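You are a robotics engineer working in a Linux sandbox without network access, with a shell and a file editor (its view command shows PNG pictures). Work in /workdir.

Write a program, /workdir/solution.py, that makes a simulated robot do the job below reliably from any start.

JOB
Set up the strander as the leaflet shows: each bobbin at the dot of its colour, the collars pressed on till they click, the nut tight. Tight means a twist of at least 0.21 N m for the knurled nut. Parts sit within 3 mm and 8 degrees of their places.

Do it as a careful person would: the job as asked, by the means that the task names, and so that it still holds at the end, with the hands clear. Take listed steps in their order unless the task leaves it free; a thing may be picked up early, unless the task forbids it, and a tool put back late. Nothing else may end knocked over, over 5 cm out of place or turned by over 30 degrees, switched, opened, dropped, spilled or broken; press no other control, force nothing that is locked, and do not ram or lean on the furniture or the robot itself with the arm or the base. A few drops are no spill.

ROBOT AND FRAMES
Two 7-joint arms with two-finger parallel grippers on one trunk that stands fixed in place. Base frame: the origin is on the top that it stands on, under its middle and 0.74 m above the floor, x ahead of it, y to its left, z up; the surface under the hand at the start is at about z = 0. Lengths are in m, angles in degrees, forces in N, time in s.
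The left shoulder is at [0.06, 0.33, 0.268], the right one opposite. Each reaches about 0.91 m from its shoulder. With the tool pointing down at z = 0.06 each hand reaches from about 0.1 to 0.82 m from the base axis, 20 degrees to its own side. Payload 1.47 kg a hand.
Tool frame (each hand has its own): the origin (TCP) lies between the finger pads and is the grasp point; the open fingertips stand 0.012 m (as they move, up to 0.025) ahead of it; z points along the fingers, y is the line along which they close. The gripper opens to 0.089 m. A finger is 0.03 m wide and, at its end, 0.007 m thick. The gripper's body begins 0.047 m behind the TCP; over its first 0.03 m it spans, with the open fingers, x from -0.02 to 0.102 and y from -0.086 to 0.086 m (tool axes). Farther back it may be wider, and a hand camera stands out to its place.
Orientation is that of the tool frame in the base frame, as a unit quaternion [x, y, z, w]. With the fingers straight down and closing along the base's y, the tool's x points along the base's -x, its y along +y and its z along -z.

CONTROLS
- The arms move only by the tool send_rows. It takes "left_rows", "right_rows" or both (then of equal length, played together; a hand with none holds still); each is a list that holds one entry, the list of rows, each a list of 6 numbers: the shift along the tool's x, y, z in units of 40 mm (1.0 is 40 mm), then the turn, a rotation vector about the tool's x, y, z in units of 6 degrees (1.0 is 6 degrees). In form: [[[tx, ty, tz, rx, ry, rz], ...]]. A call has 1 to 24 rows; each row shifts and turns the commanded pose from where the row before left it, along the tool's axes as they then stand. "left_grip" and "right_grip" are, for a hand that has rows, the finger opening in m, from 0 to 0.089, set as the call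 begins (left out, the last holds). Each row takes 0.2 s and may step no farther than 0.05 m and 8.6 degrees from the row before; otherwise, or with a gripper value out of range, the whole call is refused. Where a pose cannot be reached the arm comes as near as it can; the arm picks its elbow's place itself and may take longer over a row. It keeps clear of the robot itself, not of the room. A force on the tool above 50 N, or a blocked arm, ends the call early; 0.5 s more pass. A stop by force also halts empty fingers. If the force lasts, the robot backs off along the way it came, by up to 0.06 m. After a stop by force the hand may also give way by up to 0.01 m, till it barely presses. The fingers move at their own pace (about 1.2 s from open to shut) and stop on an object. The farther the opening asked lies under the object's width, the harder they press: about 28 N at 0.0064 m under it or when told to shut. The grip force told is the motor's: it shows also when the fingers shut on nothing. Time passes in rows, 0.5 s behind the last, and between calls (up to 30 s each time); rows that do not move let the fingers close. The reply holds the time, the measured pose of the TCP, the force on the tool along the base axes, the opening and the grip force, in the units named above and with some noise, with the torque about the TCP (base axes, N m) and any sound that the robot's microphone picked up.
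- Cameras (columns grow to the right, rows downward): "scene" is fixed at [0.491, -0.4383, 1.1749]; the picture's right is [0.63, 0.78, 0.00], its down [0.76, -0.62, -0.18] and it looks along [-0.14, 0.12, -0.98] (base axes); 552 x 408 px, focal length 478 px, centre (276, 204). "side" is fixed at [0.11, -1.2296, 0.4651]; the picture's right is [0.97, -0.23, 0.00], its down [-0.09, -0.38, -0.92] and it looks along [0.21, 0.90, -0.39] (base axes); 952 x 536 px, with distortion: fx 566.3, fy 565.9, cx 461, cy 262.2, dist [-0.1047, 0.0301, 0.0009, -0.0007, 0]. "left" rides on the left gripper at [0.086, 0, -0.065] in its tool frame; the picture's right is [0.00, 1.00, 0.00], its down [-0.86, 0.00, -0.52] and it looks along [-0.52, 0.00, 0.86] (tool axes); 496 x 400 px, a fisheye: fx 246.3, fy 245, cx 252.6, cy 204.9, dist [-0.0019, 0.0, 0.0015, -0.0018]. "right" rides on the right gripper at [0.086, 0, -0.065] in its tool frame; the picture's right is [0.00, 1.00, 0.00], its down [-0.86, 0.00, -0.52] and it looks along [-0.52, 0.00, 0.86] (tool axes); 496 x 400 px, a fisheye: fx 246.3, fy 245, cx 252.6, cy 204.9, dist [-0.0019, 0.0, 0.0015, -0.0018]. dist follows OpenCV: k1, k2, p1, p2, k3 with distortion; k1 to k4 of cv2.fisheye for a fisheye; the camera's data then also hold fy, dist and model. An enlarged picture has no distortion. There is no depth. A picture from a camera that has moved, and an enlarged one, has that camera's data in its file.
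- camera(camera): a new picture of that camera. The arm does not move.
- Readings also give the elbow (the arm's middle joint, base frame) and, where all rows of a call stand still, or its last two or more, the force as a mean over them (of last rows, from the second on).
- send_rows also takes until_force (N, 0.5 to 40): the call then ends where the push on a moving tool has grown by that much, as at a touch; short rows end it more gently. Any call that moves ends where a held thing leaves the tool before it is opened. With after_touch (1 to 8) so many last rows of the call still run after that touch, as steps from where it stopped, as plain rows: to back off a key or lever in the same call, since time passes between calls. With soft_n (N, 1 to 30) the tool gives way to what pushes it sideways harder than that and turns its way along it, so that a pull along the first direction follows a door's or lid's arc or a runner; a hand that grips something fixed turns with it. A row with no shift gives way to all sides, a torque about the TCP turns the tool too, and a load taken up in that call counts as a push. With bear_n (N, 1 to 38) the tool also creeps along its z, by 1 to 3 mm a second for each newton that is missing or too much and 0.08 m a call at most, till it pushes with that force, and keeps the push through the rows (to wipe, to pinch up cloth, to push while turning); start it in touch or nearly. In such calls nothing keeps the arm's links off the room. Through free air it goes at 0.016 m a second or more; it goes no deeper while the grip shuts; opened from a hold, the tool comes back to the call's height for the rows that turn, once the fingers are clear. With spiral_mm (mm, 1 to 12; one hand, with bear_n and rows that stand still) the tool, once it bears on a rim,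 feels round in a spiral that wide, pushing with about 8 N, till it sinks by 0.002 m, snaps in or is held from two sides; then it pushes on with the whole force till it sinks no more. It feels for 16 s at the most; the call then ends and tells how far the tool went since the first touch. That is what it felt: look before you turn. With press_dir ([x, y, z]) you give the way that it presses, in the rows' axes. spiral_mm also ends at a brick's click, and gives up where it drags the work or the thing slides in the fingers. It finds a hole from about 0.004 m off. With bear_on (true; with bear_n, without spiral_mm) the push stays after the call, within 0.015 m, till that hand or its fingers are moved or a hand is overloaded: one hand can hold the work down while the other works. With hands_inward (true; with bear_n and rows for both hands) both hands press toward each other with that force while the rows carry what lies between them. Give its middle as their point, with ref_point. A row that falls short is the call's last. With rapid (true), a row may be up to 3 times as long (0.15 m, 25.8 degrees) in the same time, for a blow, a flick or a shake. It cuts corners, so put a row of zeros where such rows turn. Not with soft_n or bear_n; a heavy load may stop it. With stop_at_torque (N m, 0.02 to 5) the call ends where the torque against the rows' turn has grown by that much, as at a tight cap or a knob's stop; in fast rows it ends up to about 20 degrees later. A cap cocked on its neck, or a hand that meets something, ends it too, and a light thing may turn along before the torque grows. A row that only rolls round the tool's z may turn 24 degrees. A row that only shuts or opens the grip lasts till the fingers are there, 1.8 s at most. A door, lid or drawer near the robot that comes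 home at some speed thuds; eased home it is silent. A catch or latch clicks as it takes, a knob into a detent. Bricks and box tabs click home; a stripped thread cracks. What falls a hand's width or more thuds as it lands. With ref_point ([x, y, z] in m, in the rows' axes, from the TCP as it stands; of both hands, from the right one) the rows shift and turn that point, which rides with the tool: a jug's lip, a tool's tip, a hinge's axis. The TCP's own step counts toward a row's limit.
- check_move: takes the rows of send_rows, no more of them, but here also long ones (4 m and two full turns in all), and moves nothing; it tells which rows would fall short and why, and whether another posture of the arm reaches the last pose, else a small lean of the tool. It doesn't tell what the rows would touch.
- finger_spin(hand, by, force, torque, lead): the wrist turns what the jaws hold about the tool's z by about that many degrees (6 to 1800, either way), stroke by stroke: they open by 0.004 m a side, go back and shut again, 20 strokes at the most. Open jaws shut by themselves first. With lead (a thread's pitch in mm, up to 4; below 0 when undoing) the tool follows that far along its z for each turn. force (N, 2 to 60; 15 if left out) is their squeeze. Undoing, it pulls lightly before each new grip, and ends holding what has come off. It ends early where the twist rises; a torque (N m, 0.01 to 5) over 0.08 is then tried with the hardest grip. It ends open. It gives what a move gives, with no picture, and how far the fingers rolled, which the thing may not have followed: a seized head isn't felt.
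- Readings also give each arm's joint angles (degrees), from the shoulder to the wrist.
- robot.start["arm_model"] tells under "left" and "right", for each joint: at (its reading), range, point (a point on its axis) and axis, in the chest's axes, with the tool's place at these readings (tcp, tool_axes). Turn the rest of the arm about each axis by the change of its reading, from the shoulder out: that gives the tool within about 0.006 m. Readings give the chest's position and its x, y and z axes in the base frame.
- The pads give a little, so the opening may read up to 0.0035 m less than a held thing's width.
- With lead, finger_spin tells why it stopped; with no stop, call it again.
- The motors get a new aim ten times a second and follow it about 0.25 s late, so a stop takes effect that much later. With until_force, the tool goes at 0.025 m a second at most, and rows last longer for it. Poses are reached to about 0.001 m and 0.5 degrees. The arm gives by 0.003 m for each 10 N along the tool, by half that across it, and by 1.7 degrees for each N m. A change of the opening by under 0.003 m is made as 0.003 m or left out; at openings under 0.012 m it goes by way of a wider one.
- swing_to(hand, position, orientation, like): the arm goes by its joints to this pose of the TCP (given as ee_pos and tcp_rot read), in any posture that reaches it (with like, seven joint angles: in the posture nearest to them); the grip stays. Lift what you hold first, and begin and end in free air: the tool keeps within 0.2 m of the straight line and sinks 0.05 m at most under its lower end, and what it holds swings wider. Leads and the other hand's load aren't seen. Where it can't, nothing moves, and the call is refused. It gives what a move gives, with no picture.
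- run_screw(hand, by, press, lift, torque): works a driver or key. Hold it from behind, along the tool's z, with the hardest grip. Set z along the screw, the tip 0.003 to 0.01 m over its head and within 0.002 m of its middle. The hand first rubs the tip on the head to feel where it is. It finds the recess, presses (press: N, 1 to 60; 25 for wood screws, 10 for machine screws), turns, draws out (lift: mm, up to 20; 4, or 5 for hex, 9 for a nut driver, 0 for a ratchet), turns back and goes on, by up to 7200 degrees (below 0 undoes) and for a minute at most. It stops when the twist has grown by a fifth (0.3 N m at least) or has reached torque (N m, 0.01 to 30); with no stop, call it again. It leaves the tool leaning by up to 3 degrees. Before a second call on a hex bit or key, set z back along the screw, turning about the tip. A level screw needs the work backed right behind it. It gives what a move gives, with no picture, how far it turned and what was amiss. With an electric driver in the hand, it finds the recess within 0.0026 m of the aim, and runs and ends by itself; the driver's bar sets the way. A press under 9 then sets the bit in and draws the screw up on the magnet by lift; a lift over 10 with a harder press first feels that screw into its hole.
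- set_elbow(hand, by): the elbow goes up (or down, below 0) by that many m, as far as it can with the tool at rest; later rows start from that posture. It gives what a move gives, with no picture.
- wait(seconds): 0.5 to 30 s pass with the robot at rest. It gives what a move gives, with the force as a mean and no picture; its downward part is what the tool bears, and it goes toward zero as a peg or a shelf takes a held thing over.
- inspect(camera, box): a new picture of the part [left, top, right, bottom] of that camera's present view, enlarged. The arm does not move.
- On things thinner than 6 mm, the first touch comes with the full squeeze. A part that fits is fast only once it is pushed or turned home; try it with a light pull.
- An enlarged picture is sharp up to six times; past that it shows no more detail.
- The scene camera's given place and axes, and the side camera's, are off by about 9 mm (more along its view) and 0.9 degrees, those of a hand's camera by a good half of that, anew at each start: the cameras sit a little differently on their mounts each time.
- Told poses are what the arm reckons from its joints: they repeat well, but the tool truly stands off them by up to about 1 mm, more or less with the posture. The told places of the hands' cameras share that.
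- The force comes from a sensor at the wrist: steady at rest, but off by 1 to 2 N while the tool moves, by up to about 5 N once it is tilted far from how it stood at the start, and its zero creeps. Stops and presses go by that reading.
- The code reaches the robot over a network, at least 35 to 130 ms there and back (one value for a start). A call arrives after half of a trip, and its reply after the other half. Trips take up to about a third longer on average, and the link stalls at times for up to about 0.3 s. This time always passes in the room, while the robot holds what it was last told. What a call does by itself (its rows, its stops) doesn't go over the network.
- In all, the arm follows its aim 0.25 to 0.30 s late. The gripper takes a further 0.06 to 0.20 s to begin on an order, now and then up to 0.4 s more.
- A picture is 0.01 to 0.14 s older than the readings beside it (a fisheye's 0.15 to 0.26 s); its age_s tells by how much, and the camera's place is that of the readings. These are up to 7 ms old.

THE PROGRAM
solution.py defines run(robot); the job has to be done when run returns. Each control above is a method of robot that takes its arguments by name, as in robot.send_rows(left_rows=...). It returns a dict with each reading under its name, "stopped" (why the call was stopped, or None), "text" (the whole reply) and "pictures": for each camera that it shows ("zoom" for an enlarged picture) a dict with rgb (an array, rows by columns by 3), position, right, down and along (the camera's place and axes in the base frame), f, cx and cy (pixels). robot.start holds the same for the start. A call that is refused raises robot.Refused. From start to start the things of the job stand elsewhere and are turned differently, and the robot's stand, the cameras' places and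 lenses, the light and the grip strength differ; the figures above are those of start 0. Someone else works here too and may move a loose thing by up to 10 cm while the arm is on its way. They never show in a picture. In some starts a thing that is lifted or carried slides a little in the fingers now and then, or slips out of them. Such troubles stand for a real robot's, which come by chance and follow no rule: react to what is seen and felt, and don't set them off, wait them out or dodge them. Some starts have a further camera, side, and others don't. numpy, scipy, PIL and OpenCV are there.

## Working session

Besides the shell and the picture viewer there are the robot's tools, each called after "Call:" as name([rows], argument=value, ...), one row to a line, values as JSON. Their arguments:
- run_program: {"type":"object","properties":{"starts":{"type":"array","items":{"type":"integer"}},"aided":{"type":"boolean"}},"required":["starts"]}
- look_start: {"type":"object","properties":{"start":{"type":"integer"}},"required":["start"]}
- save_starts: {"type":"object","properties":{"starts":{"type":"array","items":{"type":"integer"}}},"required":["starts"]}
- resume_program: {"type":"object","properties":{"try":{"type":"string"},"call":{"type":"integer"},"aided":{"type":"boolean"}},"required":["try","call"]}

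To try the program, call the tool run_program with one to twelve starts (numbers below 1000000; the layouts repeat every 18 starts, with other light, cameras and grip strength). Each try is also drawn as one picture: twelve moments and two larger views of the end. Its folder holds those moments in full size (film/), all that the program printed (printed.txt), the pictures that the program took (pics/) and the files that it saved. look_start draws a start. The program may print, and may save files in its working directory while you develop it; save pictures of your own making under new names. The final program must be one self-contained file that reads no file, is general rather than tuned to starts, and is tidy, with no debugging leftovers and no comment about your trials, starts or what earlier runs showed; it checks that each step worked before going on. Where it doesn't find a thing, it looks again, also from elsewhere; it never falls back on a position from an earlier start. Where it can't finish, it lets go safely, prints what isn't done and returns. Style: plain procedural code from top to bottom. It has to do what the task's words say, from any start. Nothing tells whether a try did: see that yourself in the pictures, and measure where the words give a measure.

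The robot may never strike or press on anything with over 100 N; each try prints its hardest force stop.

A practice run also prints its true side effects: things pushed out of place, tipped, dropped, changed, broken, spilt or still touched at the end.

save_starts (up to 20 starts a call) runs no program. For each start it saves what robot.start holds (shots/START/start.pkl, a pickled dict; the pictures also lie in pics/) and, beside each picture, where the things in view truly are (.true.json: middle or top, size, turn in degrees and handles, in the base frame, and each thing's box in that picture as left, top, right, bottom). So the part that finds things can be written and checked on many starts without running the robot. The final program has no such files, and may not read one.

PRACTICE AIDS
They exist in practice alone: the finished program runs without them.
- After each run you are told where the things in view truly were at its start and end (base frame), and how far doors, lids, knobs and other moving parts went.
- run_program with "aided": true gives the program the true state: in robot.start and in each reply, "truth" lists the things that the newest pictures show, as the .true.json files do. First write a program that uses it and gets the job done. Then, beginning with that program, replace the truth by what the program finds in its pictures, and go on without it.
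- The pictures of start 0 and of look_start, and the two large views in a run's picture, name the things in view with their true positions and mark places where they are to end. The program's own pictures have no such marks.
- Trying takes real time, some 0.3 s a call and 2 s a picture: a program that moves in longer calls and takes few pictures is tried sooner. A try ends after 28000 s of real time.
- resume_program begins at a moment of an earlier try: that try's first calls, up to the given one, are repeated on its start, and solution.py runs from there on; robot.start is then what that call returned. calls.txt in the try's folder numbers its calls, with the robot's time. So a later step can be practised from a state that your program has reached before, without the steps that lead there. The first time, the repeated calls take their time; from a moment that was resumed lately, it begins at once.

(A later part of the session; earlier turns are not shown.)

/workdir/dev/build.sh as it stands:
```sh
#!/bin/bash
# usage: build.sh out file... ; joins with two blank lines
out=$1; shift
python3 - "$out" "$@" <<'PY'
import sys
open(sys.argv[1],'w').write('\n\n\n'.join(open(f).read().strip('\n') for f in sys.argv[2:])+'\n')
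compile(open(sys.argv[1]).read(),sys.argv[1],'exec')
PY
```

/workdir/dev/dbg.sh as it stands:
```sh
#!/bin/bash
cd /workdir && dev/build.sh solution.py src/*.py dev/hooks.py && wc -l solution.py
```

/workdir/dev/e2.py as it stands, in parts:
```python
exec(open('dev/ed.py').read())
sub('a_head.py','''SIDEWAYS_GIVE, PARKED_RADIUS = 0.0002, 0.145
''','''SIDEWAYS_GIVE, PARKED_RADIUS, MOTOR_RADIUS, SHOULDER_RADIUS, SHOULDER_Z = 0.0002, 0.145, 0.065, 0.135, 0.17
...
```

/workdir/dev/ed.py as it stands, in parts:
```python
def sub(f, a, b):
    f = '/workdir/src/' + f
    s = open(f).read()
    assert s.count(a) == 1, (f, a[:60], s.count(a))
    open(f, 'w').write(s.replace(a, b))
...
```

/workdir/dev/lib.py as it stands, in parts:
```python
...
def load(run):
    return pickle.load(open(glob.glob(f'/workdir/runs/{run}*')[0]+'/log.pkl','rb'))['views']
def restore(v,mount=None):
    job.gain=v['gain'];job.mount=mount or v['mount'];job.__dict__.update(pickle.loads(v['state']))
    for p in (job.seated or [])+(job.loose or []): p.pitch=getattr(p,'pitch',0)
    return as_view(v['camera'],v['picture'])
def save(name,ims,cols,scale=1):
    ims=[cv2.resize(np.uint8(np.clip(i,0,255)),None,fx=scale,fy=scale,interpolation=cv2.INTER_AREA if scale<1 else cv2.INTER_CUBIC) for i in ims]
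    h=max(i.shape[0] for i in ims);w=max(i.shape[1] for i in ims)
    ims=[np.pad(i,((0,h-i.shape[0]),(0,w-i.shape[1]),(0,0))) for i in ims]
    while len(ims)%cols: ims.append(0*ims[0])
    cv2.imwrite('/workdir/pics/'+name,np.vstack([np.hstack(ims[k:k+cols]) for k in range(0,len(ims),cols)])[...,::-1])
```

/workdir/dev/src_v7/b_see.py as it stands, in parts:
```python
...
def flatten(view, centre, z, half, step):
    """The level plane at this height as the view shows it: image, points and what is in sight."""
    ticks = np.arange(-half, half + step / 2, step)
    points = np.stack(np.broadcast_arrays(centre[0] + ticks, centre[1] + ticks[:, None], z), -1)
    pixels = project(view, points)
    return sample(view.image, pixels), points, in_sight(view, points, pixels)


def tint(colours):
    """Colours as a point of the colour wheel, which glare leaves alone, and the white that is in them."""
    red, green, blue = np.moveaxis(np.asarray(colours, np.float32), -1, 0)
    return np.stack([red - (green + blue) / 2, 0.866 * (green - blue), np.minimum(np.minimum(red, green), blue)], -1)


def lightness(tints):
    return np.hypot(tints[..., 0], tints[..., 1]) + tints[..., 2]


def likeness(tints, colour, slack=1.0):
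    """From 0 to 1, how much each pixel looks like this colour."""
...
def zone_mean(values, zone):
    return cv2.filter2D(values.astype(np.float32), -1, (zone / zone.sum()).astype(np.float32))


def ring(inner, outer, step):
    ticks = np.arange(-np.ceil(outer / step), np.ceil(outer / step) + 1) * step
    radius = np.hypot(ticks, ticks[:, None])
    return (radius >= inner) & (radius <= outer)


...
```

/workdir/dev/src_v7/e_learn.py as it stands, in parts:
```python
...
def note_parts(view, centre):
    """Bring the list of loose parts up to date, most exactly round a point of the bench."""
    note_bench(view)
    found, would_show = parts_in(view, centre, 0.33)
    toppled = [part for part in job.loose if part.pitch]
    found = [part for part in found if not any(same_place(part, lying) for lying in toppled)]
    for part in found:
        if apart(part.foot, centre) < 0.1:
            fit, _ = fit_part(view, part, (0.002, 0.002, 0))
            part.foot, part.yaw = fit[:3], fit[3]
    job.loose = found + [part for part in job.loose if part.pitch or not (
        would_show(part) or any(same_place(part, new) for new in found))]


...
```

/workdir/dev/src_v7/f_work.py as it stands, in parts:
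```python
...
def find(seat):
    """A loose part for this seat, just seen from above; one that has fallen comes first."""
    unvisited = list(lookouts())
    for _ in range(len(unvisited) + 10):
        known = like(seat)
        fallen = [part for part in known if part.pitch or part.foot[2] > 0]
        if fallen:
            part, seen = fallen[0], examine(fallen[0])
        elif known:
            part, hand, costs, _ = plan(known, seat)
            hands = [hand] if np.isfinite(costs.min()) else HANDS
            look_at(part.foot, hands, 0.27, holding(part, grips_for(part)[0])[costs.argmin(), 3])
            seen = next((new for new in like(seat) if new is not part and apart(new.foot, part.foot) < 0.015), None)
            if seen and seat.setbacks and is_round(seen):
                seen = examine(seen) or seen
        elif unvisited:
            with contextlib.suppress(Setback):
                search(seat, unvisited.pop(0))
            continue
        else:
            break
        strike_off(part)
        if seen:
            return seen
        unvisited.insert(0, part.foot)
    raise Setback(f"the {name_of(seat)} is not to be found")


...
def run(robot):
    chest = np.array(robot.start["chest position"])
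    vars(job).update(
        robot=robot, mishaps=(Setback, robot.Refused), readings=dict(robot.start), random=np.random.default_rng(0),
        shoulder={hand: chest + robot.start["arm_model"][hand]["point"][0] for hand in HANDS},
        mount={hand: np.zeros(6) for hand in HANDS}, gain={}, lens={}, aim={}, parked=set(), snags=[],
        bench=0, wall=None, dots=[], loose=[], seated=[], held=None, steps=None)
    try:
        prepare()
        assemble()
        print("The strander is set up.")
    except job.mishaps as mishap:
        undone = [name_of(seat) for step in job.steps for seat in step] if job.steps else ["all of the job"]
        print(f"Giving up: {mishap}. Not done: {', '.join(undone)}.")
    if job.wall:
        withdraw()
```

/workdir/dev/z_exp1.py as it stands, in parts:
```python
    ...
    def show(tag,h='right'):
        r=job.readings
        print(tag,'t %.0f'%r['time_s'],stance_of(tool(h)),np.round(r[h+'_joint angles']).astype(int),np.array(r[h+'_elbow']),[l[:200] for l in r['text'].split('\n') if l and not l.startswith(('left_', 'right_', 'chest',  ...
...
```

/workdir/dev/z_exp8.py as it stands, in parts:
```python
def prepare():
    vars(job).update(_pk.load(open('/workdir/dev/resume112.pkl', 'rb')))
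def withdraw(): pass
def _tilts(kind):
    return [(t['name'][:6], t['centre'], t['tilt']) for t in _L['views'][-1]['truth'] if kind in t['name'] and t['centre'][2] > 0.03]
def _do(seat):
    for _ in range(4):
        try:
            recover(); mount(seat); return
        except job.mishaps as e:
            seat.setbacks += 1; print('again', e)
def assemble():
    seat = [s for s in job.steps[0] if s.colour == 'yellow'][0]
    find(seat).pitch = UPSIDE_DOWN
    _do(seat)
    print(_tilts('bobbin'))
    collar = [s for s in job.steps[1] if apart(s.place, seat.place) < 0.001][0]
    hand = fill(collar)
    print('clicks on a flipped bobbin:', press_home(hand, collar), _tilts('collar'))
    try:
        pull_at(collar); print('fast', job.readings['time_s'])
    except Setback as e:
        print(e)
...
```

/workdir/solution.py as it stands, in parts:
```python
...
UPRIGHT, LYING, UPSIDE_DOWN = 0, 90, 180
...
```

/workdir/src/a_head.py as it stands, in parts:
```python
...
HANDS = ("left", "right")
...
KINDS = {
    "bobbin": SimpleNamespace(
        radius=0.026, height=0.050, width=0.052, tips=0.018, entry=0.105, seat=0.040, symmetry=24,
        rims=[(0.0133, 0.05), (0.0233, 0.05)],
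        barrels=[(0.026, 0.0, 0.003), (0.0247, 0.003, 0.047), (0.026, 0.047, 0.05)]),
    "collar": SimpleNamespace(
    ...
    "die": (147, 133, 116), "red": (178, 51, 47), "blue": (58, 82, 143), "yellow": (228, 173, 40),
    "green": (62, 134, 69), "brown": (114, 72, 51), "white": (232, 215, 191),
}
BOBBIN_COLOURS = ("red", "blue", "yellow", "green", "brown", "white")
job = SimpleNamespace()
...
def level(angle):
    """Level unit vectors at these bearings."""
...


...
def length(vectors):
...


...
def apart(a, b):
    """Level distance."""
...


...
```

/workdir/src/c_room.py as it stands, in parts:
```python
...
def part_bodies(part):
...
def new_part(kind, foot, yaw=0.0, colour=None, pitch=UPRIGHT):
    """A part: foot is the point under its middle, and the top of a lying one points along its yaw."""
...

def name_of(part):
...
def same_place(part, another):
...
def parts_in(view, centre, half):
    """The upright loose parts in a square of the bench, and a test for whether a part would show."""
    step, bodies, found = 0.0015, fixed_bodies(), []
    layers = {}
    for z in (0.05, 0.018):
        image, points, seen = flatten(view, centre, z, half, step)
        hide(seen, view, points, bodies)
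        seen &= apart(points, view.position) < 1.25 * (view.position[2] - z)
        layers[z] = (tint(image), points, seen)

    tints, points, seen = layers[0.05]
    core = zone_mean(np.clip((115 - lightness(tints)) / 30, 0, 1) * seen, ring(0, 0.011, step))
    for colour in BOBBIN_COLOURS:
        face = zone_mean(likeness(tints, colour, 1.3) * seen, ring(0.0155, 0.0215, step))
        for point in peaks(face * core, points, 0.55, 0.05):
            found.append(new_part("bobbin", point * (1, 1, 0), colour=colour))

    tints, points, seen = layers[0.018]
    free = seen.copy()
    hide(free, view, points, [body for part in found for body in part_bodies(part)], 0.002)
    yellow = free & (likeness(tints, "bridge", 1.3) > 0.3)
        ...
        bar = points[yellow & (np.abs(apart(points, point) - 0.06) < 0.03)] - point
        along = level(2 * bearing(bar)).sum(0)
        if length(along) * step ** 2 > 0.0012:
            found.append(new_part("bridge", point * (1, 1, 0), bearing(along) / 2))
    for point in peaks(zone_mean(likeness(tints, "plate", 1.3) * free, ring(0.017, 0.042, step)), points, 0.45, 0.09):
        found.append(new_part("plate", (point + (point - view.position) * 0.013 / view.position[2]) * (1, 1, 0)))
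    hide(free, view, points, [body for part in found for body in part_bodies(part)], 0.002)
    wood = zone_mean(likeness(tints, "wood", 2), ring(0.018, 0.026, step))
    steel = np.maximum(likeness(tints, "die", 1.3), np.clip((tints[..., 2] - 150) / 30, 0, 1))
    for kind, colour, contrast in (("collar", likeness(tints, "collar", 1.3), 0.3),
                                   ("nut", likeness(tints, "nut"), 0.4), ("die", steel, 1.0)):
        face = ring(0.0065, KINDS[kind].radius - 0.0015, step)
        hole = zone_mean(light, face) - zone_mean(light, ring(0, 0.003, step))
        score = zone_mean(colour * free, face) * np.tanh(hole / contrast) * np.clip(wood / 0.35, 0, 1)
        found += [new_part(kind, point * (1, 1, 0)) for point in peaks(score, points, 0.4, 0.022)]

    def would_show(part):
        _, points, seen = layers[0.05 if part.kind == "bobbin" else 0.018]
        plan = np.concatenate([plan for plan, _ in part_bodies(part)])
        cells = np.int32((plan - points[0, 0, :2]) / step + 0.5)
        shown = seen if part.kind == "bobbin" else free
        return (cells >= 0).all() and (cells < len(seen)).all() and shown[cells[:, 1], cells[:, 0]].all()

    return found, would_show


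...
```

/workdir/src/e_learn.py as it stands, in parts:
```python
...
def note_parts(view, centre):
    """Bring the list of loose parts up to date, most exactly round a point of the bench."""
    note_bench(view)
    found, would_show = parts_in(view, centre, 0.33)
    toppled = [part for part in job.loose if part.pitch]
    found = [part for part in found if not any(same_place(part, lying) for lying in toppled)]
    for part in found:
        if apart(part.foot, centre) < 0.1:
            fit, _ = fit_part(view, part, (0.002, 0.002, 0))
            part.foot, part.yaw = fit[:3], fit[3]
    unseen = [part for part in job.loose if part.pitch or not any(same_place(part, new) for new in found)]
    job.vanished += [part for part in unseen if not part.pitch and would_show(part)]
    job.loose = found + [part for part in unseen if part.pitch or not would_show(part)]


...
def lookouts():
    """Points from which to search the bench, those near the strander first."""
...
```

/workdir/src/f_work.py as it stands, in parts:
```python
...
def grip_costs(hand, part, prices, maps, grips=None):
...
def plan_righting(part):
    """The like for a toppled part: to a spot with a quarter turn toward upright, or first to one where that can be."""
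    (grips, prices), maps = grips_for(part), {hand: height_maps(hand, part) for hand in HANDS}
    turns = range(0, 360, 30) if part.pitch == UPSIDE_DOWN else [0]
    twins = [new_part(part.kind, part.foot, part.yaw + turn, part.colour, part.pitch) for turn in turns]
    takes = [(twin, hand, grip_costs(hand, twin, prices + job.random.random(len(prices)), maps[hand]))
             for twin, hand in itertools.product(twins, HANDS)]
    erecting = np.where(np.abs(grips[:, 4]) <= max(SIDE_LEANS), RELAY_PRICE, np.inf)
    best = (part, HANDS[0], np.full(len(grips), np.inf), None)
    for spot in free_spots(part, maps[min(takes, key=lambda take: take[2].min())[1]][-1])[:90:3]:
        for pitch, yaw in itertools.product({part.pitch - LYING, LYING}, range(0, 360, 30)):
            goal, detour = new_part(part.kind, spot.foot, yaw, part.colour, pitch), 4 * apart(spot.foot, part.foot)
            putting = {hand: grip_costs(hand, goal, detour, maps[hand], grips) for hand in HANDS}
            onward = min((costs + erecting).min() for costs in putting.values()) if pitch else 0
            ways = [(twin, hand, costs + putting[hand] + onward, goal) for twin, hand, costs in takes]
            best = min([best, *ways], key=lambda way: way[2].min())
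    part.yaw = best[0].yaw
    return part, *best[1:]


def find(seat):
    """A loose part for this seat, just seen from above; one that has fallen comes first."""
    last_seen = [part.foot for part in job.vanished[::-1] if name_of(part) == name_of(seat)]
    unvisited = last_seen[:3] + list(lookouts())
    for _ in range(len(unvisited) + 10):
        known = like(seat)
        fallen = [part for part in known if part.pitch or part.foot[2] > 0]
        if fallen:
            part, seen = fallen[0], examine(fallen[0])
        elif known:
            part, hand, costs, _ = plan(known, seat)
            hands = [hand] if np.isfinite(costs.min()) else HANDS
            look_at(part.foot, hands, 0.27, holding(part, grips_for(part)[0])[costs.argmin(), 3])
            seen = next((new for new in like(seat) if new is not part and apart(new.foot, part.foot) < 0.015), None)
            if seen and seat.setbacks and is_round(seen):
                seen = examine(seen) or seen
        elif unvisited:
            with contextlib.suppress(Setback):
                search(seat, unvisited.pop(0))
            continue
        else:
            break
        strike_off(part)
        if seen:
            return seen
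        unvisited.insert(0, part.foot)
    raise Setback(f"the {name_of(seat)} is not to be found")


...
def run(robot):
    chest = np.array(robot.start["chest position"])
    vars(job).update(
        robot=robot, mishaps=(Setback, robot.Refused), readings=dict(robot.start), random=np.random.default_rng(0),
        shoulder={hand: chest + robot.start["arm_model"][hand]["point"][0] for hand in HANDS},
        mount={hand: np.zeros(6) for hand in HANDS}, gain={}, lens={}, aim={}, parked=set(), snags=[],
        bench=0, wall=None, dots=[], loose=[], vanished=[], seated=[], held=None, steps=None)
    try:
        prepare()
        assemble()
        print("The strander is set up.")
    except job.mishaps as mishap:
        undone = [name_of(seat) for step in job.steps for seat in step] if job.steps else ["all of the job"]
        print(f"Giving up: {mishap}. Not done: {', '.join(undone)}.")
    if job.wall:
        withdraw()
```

View /workdir/pics/m.png

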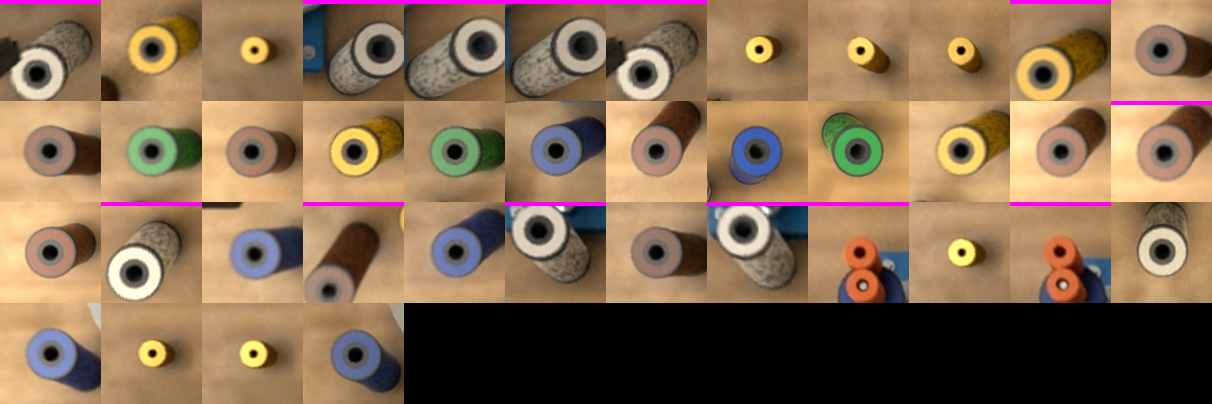

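```bash
cd /workdir; cat > /tmp/e4.py <<'E'
exec(open('/workdir/dev/ed.py').read())
sub('c_room.py', '''    core = zone_mean(np.clip((115 - lightness(tints)) / 30, 0, 1) * seen, ring(0, 0.011, step))
''', '''    dark, grey = np.clip([(115 - lightness(tints)) / 30, (40 - length(tints[..., :2])) / 10], 0, 1) * seen
    core = zone_mean(np.maximum(dark, grey * zone_mean(dark, ring(0, 0.005, step)).max() ), ring(0, 0.011, step))
''')
sub('c_room.py', '''    core = zone_mean(np.maximum(dark, grey * zone_mean(dark, ring(0, 0.005, step)).max() ), ring(0, 0.011, step))
''', '''    core = np.maximum(zone_mean(dark, ring(0, 0.011, step)),
                      zone_mean(dark, ring(0, 0.004, step)) * zone_mean(grey, ring(0.007, 0.011, step)))
''')
sub('c_room.py', '''    for kind, colour, contrast in (("collar", likeness(tints, "collar", 1.3), 0.3),
                                   ("nut", likeness(tints, "nut"), 0.4), ("die", steel, 1.0)):
''', '''    brass = np.maximum(likeness(tints, "nut"), likeness(tints, "glaring brass", 1.5))
    orange = likeness(tints, "collar", 1.3)
    for kind, colour, contrast in (("collar", orange, 0.3), ("nut", brass, 0.4), ("die", steel, 1.0)):
''')
sub('a_head.py', '''"white": (232, 215, 191),
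''', '''"white": (232, 215, 191), "glaring brass": (250, 205, 80),
''')
E
python3 /tmp/e4.py; python3 - <<'E'
exec(open('/workdir/dev/lib.py').read())
for run,idx in (('024_start11',[67]),('024_start16',[44,68,72]),('025_start29',[208]),('042',[11,12])):
    V=load(run)
    for i in idx:
        view=restore(V[i]);t=[t for t in V[i]['truth'] if 'nut' in t['name']][0]
        im,pts,_=flatten(view,np.array(t['centre']),0.021,0.02,0.001);r=apart(pts,t['centre'])
        c=np.median(im[(r>0.007)&(r<0.011)],0);print(run,i,c.round(),likeness(tint(c),'nut'),likeness(tint(c),'glaring brass',1.5))
E
```

```text
024_start11 67 [266. 216. 102.] 0.014309176 0.8165302
024_start16 44 [286. 228. 105.] 0.0033057325 0.6682035
024_start16 68 [272. 219. 111.] 0.030493071 0.6268882
024_start16 72 [253. 202.  92.] 0.028456412 0.755734
025_start29 208 [324. 261. 128.] 0.00027663333 0.54201055
042 11 [294. 236. 107.] 0.0008512816 0.73372614
042 12 [310. 257. 123.] 9.946224e-05 0.8738336
```

```bash
cd /workdir; cat > /tmp/e5.py <<'E'
exec(open('/workdir/dev/ed.py').read())
sub('a_head.py', '(250, 205, 80)', '(280, 226, 105)')
sub('c_room.py', '''    def would_show(part):
        _, points, seen = layers[0.05 if part.kind == "bobbin" else 0.018]
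        plan = np.concatenate([plan for plan, _ in part_bodies(part)])
        cells = np.int32((plan - points[0, 0, :2]) / step + 0.5)
        shown = seen if part.kind == "bobbin" else free
        return (cells >= 0).all() and (cells < len(seen)).all() and shown[cells[:, 1], cells[:, 0]].all()

    return found, would_show
''', '''    def is_gone(part):
        tints, points, seen = layers[0.05 if part.kind == "bobbin" else 0.018]
        radius, shown = KINDS[part.kind].radius, seen if part.kind == "bobbin" else free
        under = apart(points, part.foot) < radius
        if np.count_nonzero(under & shown) * step ** 2 < 2.9 * radius ** 2:
            return False
        moved = any(name_of(new) == name_of(part) and apart(new.foot, part.foot) < 0.13 for new in found)
        return moved or np.ptp(np.log(lightness(tints[under]) + 10)) < 0.5

    return found, is_gone
''')
sub('c_room.py', '''and a test for whether a part would show."""''', '''and a test for whether a part has left its place."""''')
sub('e_learn.py', 'found, would_show = parts_in', 'found, is_gone = parts_in')
sub('e_learn.py', '''    unseen = [part for part in job.loose if part.pitch or not any(same_place(part, new) for new in found)]
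    job.vanished += [part for part in unseen if not part.pitch and would_show(part)]
    job.loose = found + [part for part in unseen if part.pitch or not would_show(part)]
''', '''    job.loose = found + [part for part in job.loose if part.pitch or not (
        any(same_place(part, new) for new in found) or is_gone(part))]
''')
sub('f_work.py', '''    last_seen = [part.foot for part in job.vanished[::-1] if name_of(part) == name_of(seat)]
    unvisited = last_seen[:3] + list(lookouts())
''', '''    unvisited = list(lookouts())
''')
sub('f_work.py', "loose=[], vanished=[], seated=[]", "loose=[], seated=[]")
E
python3 /tmp/e5.py; cat > dev/t27.py <<'E'
# parts_in on logged overviews with truth: misses and false finds of all kinds
exec(open('/workdir/dev/lib.py').read())
from multiprocessing import Pool
def work(run):
    V=load(run);out=[];crops=[];tot=0;P=[];rng=np.random.default_rng(0)
    for i,v in enumerate(V):
        if 'take_picture' not in v['by'] or not v['truth'] or v['camera'] not in HANDS or 'look_at' not in v['by']: continue
        view=restore(v)
        found,gone=parts_in(view,view.position+0.2*view.axes[:,2],0.33)
        env=dict(zip(gone.__code__.co_freevars,[c.cell_contents for c in gone.__closure__]))
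        def stat(p):
            tints,points,seen=env['layers'][0.05 if p.kind=='bobbin' else 0.018];r=KINDS[p.kind].radius;under=apart(points,p.foot)<r
            if np.count_nonzero(under&(seen if p.kind=='bobbin' else env['free']))*0.0015**2<2.9*r*r: return None
            return np.ptp(np.log(lightness(tints[under])+10))
        T=[(t,t['name'].split()[-1]) for t in v['truth'] if t['name'].split()[-1] in KINDS]
        for t,kind in T:
            if t['tilt'] or t['foot_top_z'][0]>0.002: continue
            p=new_part(kind,np.array(t['centre'])*(1,1,0),t['yaw'])
            e=new_part(kind,p.foot+0.08*level(rng.random()*360))
            if min(apart(u['centre'],e.foot) for u,_ in T)>0.06 and stat(e) is not None: P.append((kind,False,stat(e)))
            if stat(p) is None: continue
            tot+=1;s=stat(new_part(kind,p.foot+0.005*level(rng.random()*360)))
            if s is not None: P.append((kind,True,s))
            if not any(f.kind==kind and apart(f.foot,p.foot)<0.02 for f in found):
                out.append(f"{i}:MISS {t['name'][:9]}");crops.append(flatten(view,p.foot,KINDS[kind].height,.05,.001)[0])
        for f in found:
            if not any(kind==f.kind and apart(t['centre'],f.foot)<0.02 and t['name'].startswith(f.colour or '') for t,kind in T):
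                out.append(f"{i}:FALSE {name_of(f)}");c=flatten(view,f.foot,KINDS[f.kind].height,.05,.001)[0];c[:4]=(255,0,255);crops.append(c)
    return run,tot,out,crops,P
runs=[d.split('/')[-1] for d in sorted(glob.glob('/workdir/runs/02[3-9]*')+glob.glob('/workdir/runs/03[2-9]*')+glob.glob('/workdir/runs/04*')) if os.path.exists(d+'/log.pkl') and '024_start4' not in d]
with Pool(2) as p: R=p.map(work,runs,1)
print(sum(r[1] for r in R))
for r in R:
    if r[2]: print(r[:3])
P=sum([r[4] for r in R],[])
for k in KINDS:
    for b in (True,False):
        a=[s for kk,bb,s in P if kk==k and bb==b]
        if a: print(k,b,len(a),np.percentile(a,[0,5,25,50,75,90,100]).round(2))
save('m.png',sum([r[3] for r in R],[])[:120],12)
E
OMP_NUM_THREADS=1 timeout 570 python3 dev/t27.py 2>&1 | tail -40 | cut -c1-400
```

```text
1011
('024_start1', 69, ['18:FALSE die', '84:FALSE red bobbin'])
('024_start10', 49, ['21:FALSE red bobbin', '44:FALSE red bobbin', '56:FALSE red bobbin', '60:FALSE red bobbin', '68:FALSE red bobbin'])
('024_start11', 58, ['63:FALSE nut', '67:FALSE red bobbin'])
('024_start13', 66, ['22:FALSE red bobbin', '23:FALSE die', '24:FALSE die', '27:FALSE die', '57:FALSE red bobbin', '61:FALSE red bobbin', '69:FALSE red bobbin', '83:FALSE red bobbin'])
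('024_start14', 69, ['18:FALSE die', '84:FALSE red bobbin'])
('024_start16', 52, ['21:FALSE red bobbin', '24:FALSE nut', '44:FALSE red bobbin', '48:FALSE red bobbin', '52:FALSE red bobbin', '60:FALSE red bobbin', '68:FALSE red bobbin', '71:FALSE red bobbin', '72:FALSE red bobbin', '74:FALSE red bobbin', '76:FALSE red bobbin'])
('024_start17', 39, ['30:FALSE red bobbin', '45:FALSE red bobbin', '53:FALSE red bobbin', '65:FALSE red bobbin', '67:FALSE red bobbin', '71:FALSE red bobbin'])
('024_start3', 57, ['16:MISS yellow co', '16:FALSE nut', '16:FALSE nut', '37:FALSE red bobbin', '49:FALSE red bobbin', '57:FALSE red bobbin', '61:FALSE red bobbin', '65:FALSE red bobbin', '73:FALSE red bobbin'])
('024_start6', 57, ['16:MISS yellow co', '16:MISS green cor', '16:FALSE nut', '16:FALSE nut', '33:FALSE red bobbin', '50:FALSE red bobbin', '53:FALSE red bobbin', '54:FALSE red bobbin', '71:FALSE red bobbin', '75:FALSE red bobbin'])
('024_start8', 50, ['21:FALSE red bobbin', '45:FALSE red bobbin', '53:FALSE red bobbin', '65:FALSE red bobbin', '69:FALSE red bobbin'])
('024_start9', 45, ['25:FALSE red bobbin', '74:FALSE red bobbin'])
('025_start20', 17, ['22:FALSE red bobbin', '25:FALSE red bobbin'])
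('025_start24', 56, ['16:MISS yellow co', '16:MISS green cor', '16:FALSE nut', '16:FALSE nut', '19:FALSE nut', '19:FALSE nut', '20:MISS blue core', '25:FALSE red bobbin', '38:FALSE red bobbin', '49:FALSE red bobbin', '61:FALSE nut'])
('025_start27', 42, ['37:MISS blue core', '37:MISS green cor', '37:FALSE nut', '37:FALSE nut', '38:MISS yellow co', '38:FALSE nut', '38:FALSE nut', '48:FALSE red bobbin', '53:FALSE nut', '53:FALSE die'])
('025_start28', 69, ['16:FALSE nut', '16:FALSE nut', '18:MISS blue core', '18:FALSE brown bobbin', '18:FALSE nut', '18:FALSE nut', '29:FALSE red bobbin', '30:FALSE nut', '31:FALSE nut', '46:FALSE red bobbin', '58:FALSE red bobbin', '72:FALSE red bobbin', '117:FALSE red bobbin', '129:FALSE nut'])
('025_start29', 115, ['27:FALSE red bobbin', '43:FALSE die', '45:FALSE red bobbin', '58:FALSE die', '87:FALSE red bobbin', '96:FALSE red bobbin', '112:FALSE red bobbin', '121:FALSE red bobbin', '127:FALSE red bobbin', '130:FALSE nut', '139:FALSE collar', '148:FALSE nut', '208:FALSE red bobbin', '217:FALSE collar', '220:FALSE nut'])
('025_start34', 18, ['21:FALSE red bobbin', '27:FALSE red bobbin'])
('032_start123', 50, ['73:FALSE red bobbin', '78:FALSE red bobbin', '82:FALSE red bobbin'])
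('039_start112', 5, ['0:FALSE red bobbin'])
('040_start112', 5, ['0:FALSE red bobbin'])
('041_start112', 7, ['0:MISS blue core', '8:FALSE red bobbin'])
('042_start227', 8, ['11:FALSE red bobbin', '12:FALSE red bobbin'])
('043_start112', 8, ['11:FALSE red bobbin'])
bobbin True 364 [2.1  2.35 2.65 2.81 3.01 3.14 3.44]
bobbin False 268 [0.13 0.15 0.2  0.28 0.68 1.32 2.34]
collar True 434 [0.58 0.92 1.31 1.53 1.8  2.01 2.56]
collar False 184 [0.04 0.07 0.1  0.12 0.14 0.23 0.93]
plate False 38 [0.19 0.25 0.32 0.64 1.11 1.55 1.94]
nut True 91 [1.29 1.44 1.64 1.8  2.01 2.32 3.05]
nut False 57 [0.07 0.07 0.11 0.12 0.14 0.16 0.47]
bridge False 59 [0.07 0.11 0.15 0.18 0.34 0.55 1.62]
die True 109 [2.15 2.51 2.75 2.91 3.15 3.29 3.61]
die False 87 [0.05 0.06 0.1  0.11 0.14 0.19 0.67]
```

View /workdir/pics/m.png

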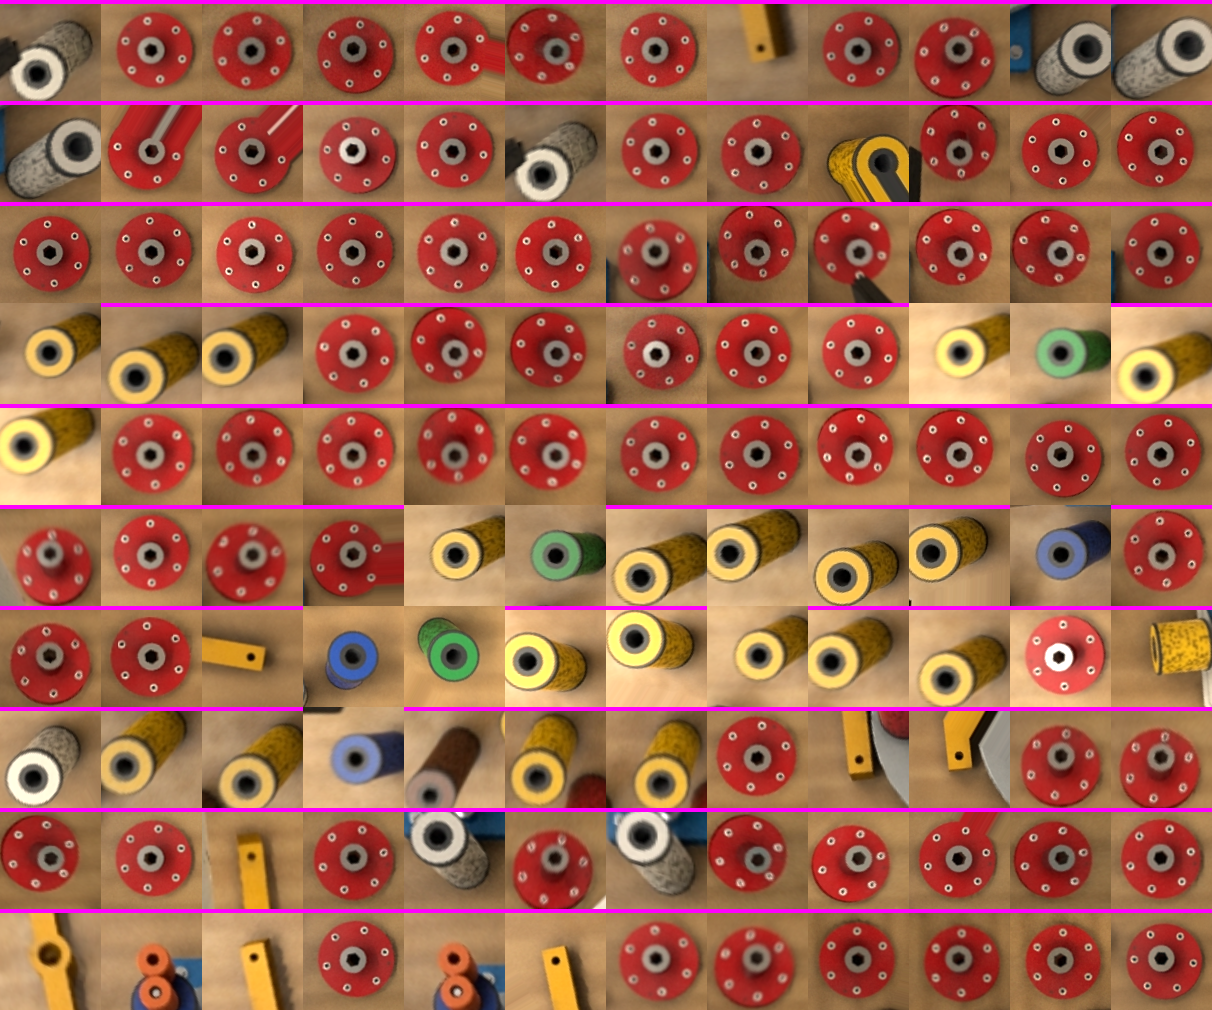

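```bash
cd /workdir; cat > /tmp/e6.py <<'E'
exec(open('/workdir/dev/ed.py').read())
sub('c_room.py', '''    dark, grey = np.clip([(115 - lightness(tints)) / 30, (40 - length(tints[..., :2])) / 10], 0, 1) * seen
    core = np.maximum(zone_mean(dark, ring(0, 0.011, step)),
                      zone_mean(dark, ring(0, 0.004, step)) * zone_mean(grey, ring(0.007, 0.011, step)))
''', '''    core = zone_mean(np.clip((115 - lightness(tints)) / 30, 0, 1) * seen, ring(0, 0.011, step))
''')
sub('c_room.py', '''    steel = np.maximum(likeness(tints, "die", 1.3), np.clip((tints[..., 2] - 150) / 30, 0, 1))
    brass = np.maximum(likeness(tints, "nut"), likeness(tints, "glaring brass", 1.5))
    orange = likeness(tints, "collar", 1.3)
''', '''    orange, brass = likeness(tints, "collar", 1.3), likeness(tints, "nut")
    steel = np.maximum(likeness(tints, "die", 1.3), np.clip((tints[..., 2] - 150) / 30, 0, 1))
''')
sub('a_head.py', ' "glaring brass": (280, 226, 105),', '')
E
python3 /tmp/e6.py; sed -n '/^def parts_in/,/^def fit_part/p' src/c_room.py; grep -n "ws(p)" dev/t17.py | head
```

```text
def parts_in(view, centre, half):
    """The upright loose parts in a square of the bench, and a test for whether a part has left its place."""
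    step, bodies, found = 0.0015, fixed_bodies(), []
    layers = {}
    for z in (0.05, 0.018):
        image, points, seen = flatten(view, centre, z, half, step)
        hide(seen, view, points, bodies)
        seen &= apart(points, view.position) < 1.25 * (view.position[2] - z)
        layers[z] = (tint(image), points, seen)

    tints, points, seen = layers[0.05]
    core = zone_mean(np.clip((115 - lightness(tints)) / 30, 0, 1) * seen, ring(0, 0.011, step))
    for colour in BOBBIN_COLOURS:
        face = zone_mean(likeness(tints, colour, 1.3) * seen, ring(0.0155, 0.0215, step))
        for point in peaks(face * core, points, 0.55, 0.05):
            found.append(new_part("bobbin", point * (1, 1, 0), colour=colour))

    tints, points, seen = layers[0.018]
    free = seen.copy()
    hide(free, view, points, [body for part in found for body in part_bodies(part)], 0.002)
    yellow = free & (likeness(tints, "bridge", 1.3) > 0.3)
    light = np.log(lightness(tints) + 10)
    boss = ring(0.014, 0.02, step)
    hole = zone_mean(light, boss) - zone_mean(light, ring(0, 0.01, step))
    for point in peaks(zone_mean(yellow, boss) ** 2 * np.tanh(hole / 0.2), points, 0.5, 0.16):
        bar = points[yellow & (np.abs(apart(points, point) - 0.06) < 0.03)] - point
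        along = level(2 * bearing(bar)).sum(0)
        if length(along) * step ** 2 > 0.0012:
            found.append(new_part("bridge", point * (1, 1, 0), bearing(along) / 2))
    for point in peaks(zone_mean(likeness(tints, "plate", 1.3) * free, ring(0.017, 0.042, step)), points, 0.45, 0.09):
        found.append(new_part("plate", (point + (point - view.position) * 0.013 / view.position[2]) * (1, 1, 0)))
    hide(free, view, points, [body for part in found for body in part_bodies(part)], 0.002)
    wood = zone_mean(likeness(tints, "wood", 2), ring(0.018, 0.026, step))
    orange, brass = likeness(tints, "collar", 1.3), likeness(tints, "nut")
    steel = np.maximum(likeness(tints, "die", 1.3), np.clip((tints[..., 2] - 150) / 30, 0, 1))
    for kind, colour, contrast in (("collar", orange, 0.3), ("nut", brass, 0.4), ("die", steel, 1.0)):
        face = ring(0.0065, KINDS[kind].radius - 0.0015, step)
        hole = zone_mean(light, face) - zone_mean(light, ring(0, 0.003, step))
        score = zone_mean(colour * free, face) * np.tanh(hole / contrast) * np.clip(wood / 0.35, 0, 1)
        found += [new_part(kind, point * (1, 1, 0)) for point in peaks(score, points, 0.4, 0.022)]

    def is_gone(part):
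        tints, points, seen = layers[0.05 if part.kind == "bobbin" else 0.018]
        radius, shown = KINDS[part.kind].radius, seen if part.kind == "bobbin" else free
        under = apart(points, part.foot) < radius
        if np.count_nonzero(under & shown) * step ** 2 < 2.9 * radius ** 2:
            return False
        moved = any(name_of(new) == name_of(part) and apart(new.foot, part.foot) < 0.13 for new in found)
        return moved or np.ptp(np.log(lightness(tints[under]) + 10)) < 0.5

    return found, is_gone


def fit_part(view, part, spread):
27:            if ws(p) and not any(f.kind==p.kind and apart(f.foot,p.foot)<0.03 for f in found): msg+=f" MISS {t['name'][:12]} {apart(p.foot,v.position):.2f}";crops.append(flatten(v,p.foot,KINDS[p.kind].height,.05,.001)[0])
```

```bash
cd /workdir; cat > /tmp/e7.py <<'E'
exec(open('/workdir/dev/ed.py').read())
sub('c_room.py', '''        if np.count_nonzero(under & shown) * step ** 2 < 2.9 * radius ** 2:
            return False
        moved = any(name_of(new) == name_of(part) and apart(new.foot, part.foot) < 0.13 for new in found)
''', '''        moved = any(name_of(new) == name_of(part) and apart(new.foot, part.foot) < 0.13 for new in found)
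        if np.count_nonzero(under & shown) * step ** 2 < 2.9 * radius ** 2:
            return moved and part.kind != "collar"
''')
sub('f_work.py', '''        for pitch, yaw in itertools.product({part.pitch - LYING, LYING}, range(0, 360, 30)):
            goal, detour = new_part(part.kind, spot.foot, yaw, part.colour, pitch), 4 * apart(spot.foot, part.foot)
            putting = {hand: grip_costs(hand, goal, detour, maps[hand], grips) for hand in HANDS}
''', '''        off_robot = apart(spot.foot, np.clip(spot.foot, job.shoulder["right"], job.shoulder["left"]))
        price = 4 * apart(spot.foot, part.foot) + 12 * max(0.25 - off_robot, 0)
        for pitch, yaw in itertools.product({part.pitch - LYING, LYING}, range(0, 360, 30)):
            goal = new_part(part.kind, spot.foot, yaw, part.colour, pitch)
            putting = {hand: grip_costs(hand, goal, price, maps[hand], grips) for hand in HANDS}
''')
sub('f_work.py', '[:90:3]:', '[:120:3]:')
E
python3 /tmp/e7.py; sed -i 's/for _ in range(4):/for _ in range(8):/; /^    collar = /,$d' dev/z_exp8.py; cat >> dev/z_exp8.py <<'E'
    seat = [s for s in job.steps[0] if s.colour == 'blue'][0]
    find(seat).pitch = UPSIDE_DOWN
    _do(seat)
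    print(_tilts('bobbin'))
    seat = job.steps[1][0]
    find(seat).pitch = UPSIDE_DOWN
    _do(seat)
    print(_tilts('collar'))
E
dev/build.sh solution.py src/*.py dev/hooks.py dev/z_exp8.py
```

```text
(no output)
```

Call:
resume_program(try="033_start112", call=100, aided=true)

```text
start 112: the program ran to its end; ended at 698 s after 473 calls; force stops 0; side effects: none; picture: runs/044_start112/film.png
truly, at the start (base frame, m): red core bobbin middle [0.464, 0.332, 0.025], turned -177.0 degrees; blue core bobbin middle [0.182, 0.145, 0.025], turned -166.0 degrees; yellow core bobbin middle [0.237, 0.234, 0.025], turned 106.0 degrees; green core bobbin middle [0.433, 0.424, 0.025], turned 148.0 degrees; brown core bobbin middle [0.283, 0.373, 0.025], turned 121.0 degrees; white core bobbin middle [0.381, 0.301, 0.025], turned -33.0 degrees; lay plate middle [0.434, -0.216, 0.009], turned -86.0 degrees; die bridge middle [0.277, -0.42, 0.008], turned -160.0 degrees; closing die middle [0.432, -0.116, 0.011], turned -4.0 degrees; locking collar middle [0.211, -0.176, 0.008], turned -157.0 degrees; locking collar middle [0.21, -0.222, 0.008], turned 178.0 degrees; locking collar middle [0.315, -0.313, 0.008], turned 160.0 degrees; locking collar middle [0.413, -0.055, 0.008], turned 44.0 degrees; locking collar middle [0.351, -0.24, 0.008], turned 160.0 degrees; locking collar middle [0.267, -0.313, 0.008], turned -126.0 degrees; knurled nut middle [0.552, -0.318, 0.011], turned -36.0 degrees
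truly, at the end (base frame, m): red core bobbin middle [0.464, 0.332, 0.025], turned -177.0 degrees; blue core bobbin middle [0.281, -0.027, 0.065], turned 115.0 degrees; yellow core bobbin middle [0.369, -0.027, 0.065], turned 90.0 degrees; green core bobbin middle [0.433, 0.424, 0.025], turned 148.0 degrees; brown core bobbin middle [0.283, 0.373, 0.025], turned 121.0 degrees; white core bobbin middle [0.381, 0.301, 0.025], turned -33.0 degrees; lay plate middle [0.47, -0.18, 0.009], turned -88.0 degrees; die bridge middle [0.277, -0.42, 0.008], turned -160.0 degrees; closing die middle [0.432, -0.116, 0.011], turned -4.0 degrees; locking collar middle [0.211, -0.176, 0.008], turned -157.0 degrees; locking collar middle [0.21, -0.222, 0.008], turned 178.0 degrees; locking collar middle [0.281, 0.126, 0.099], turned 175.0 degrees; locking collar middle [0.413, -0.055, 0.008], turned 44.0 degrees; locking collar middle [0.4, -0.302, 0.008], turned -161.0 degrees; locking collar middle [0.267, -0.313, 0.008], turned -126.0 degrees; knurled nut middle [0.552, -0.318, 0.011], turned -36.0 degrees
[('yellow', [0.369, -0.027, 0.065], 180)]
[('blue c', [0.281, -0.027, 0.065], 180), ('yellow', [0.369, -0.027, 0.065], 180)]
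[('lockin', [0.281, 0.126, 0.1], 0)]
The strander is set up.
real 494 s, robot 698 s
```

```bash
cd /workdir; dev/dbg.sh; awk 'length>120{print FILENAME": "FNR}' src/*.py
```

```text
1866 solution.py
```

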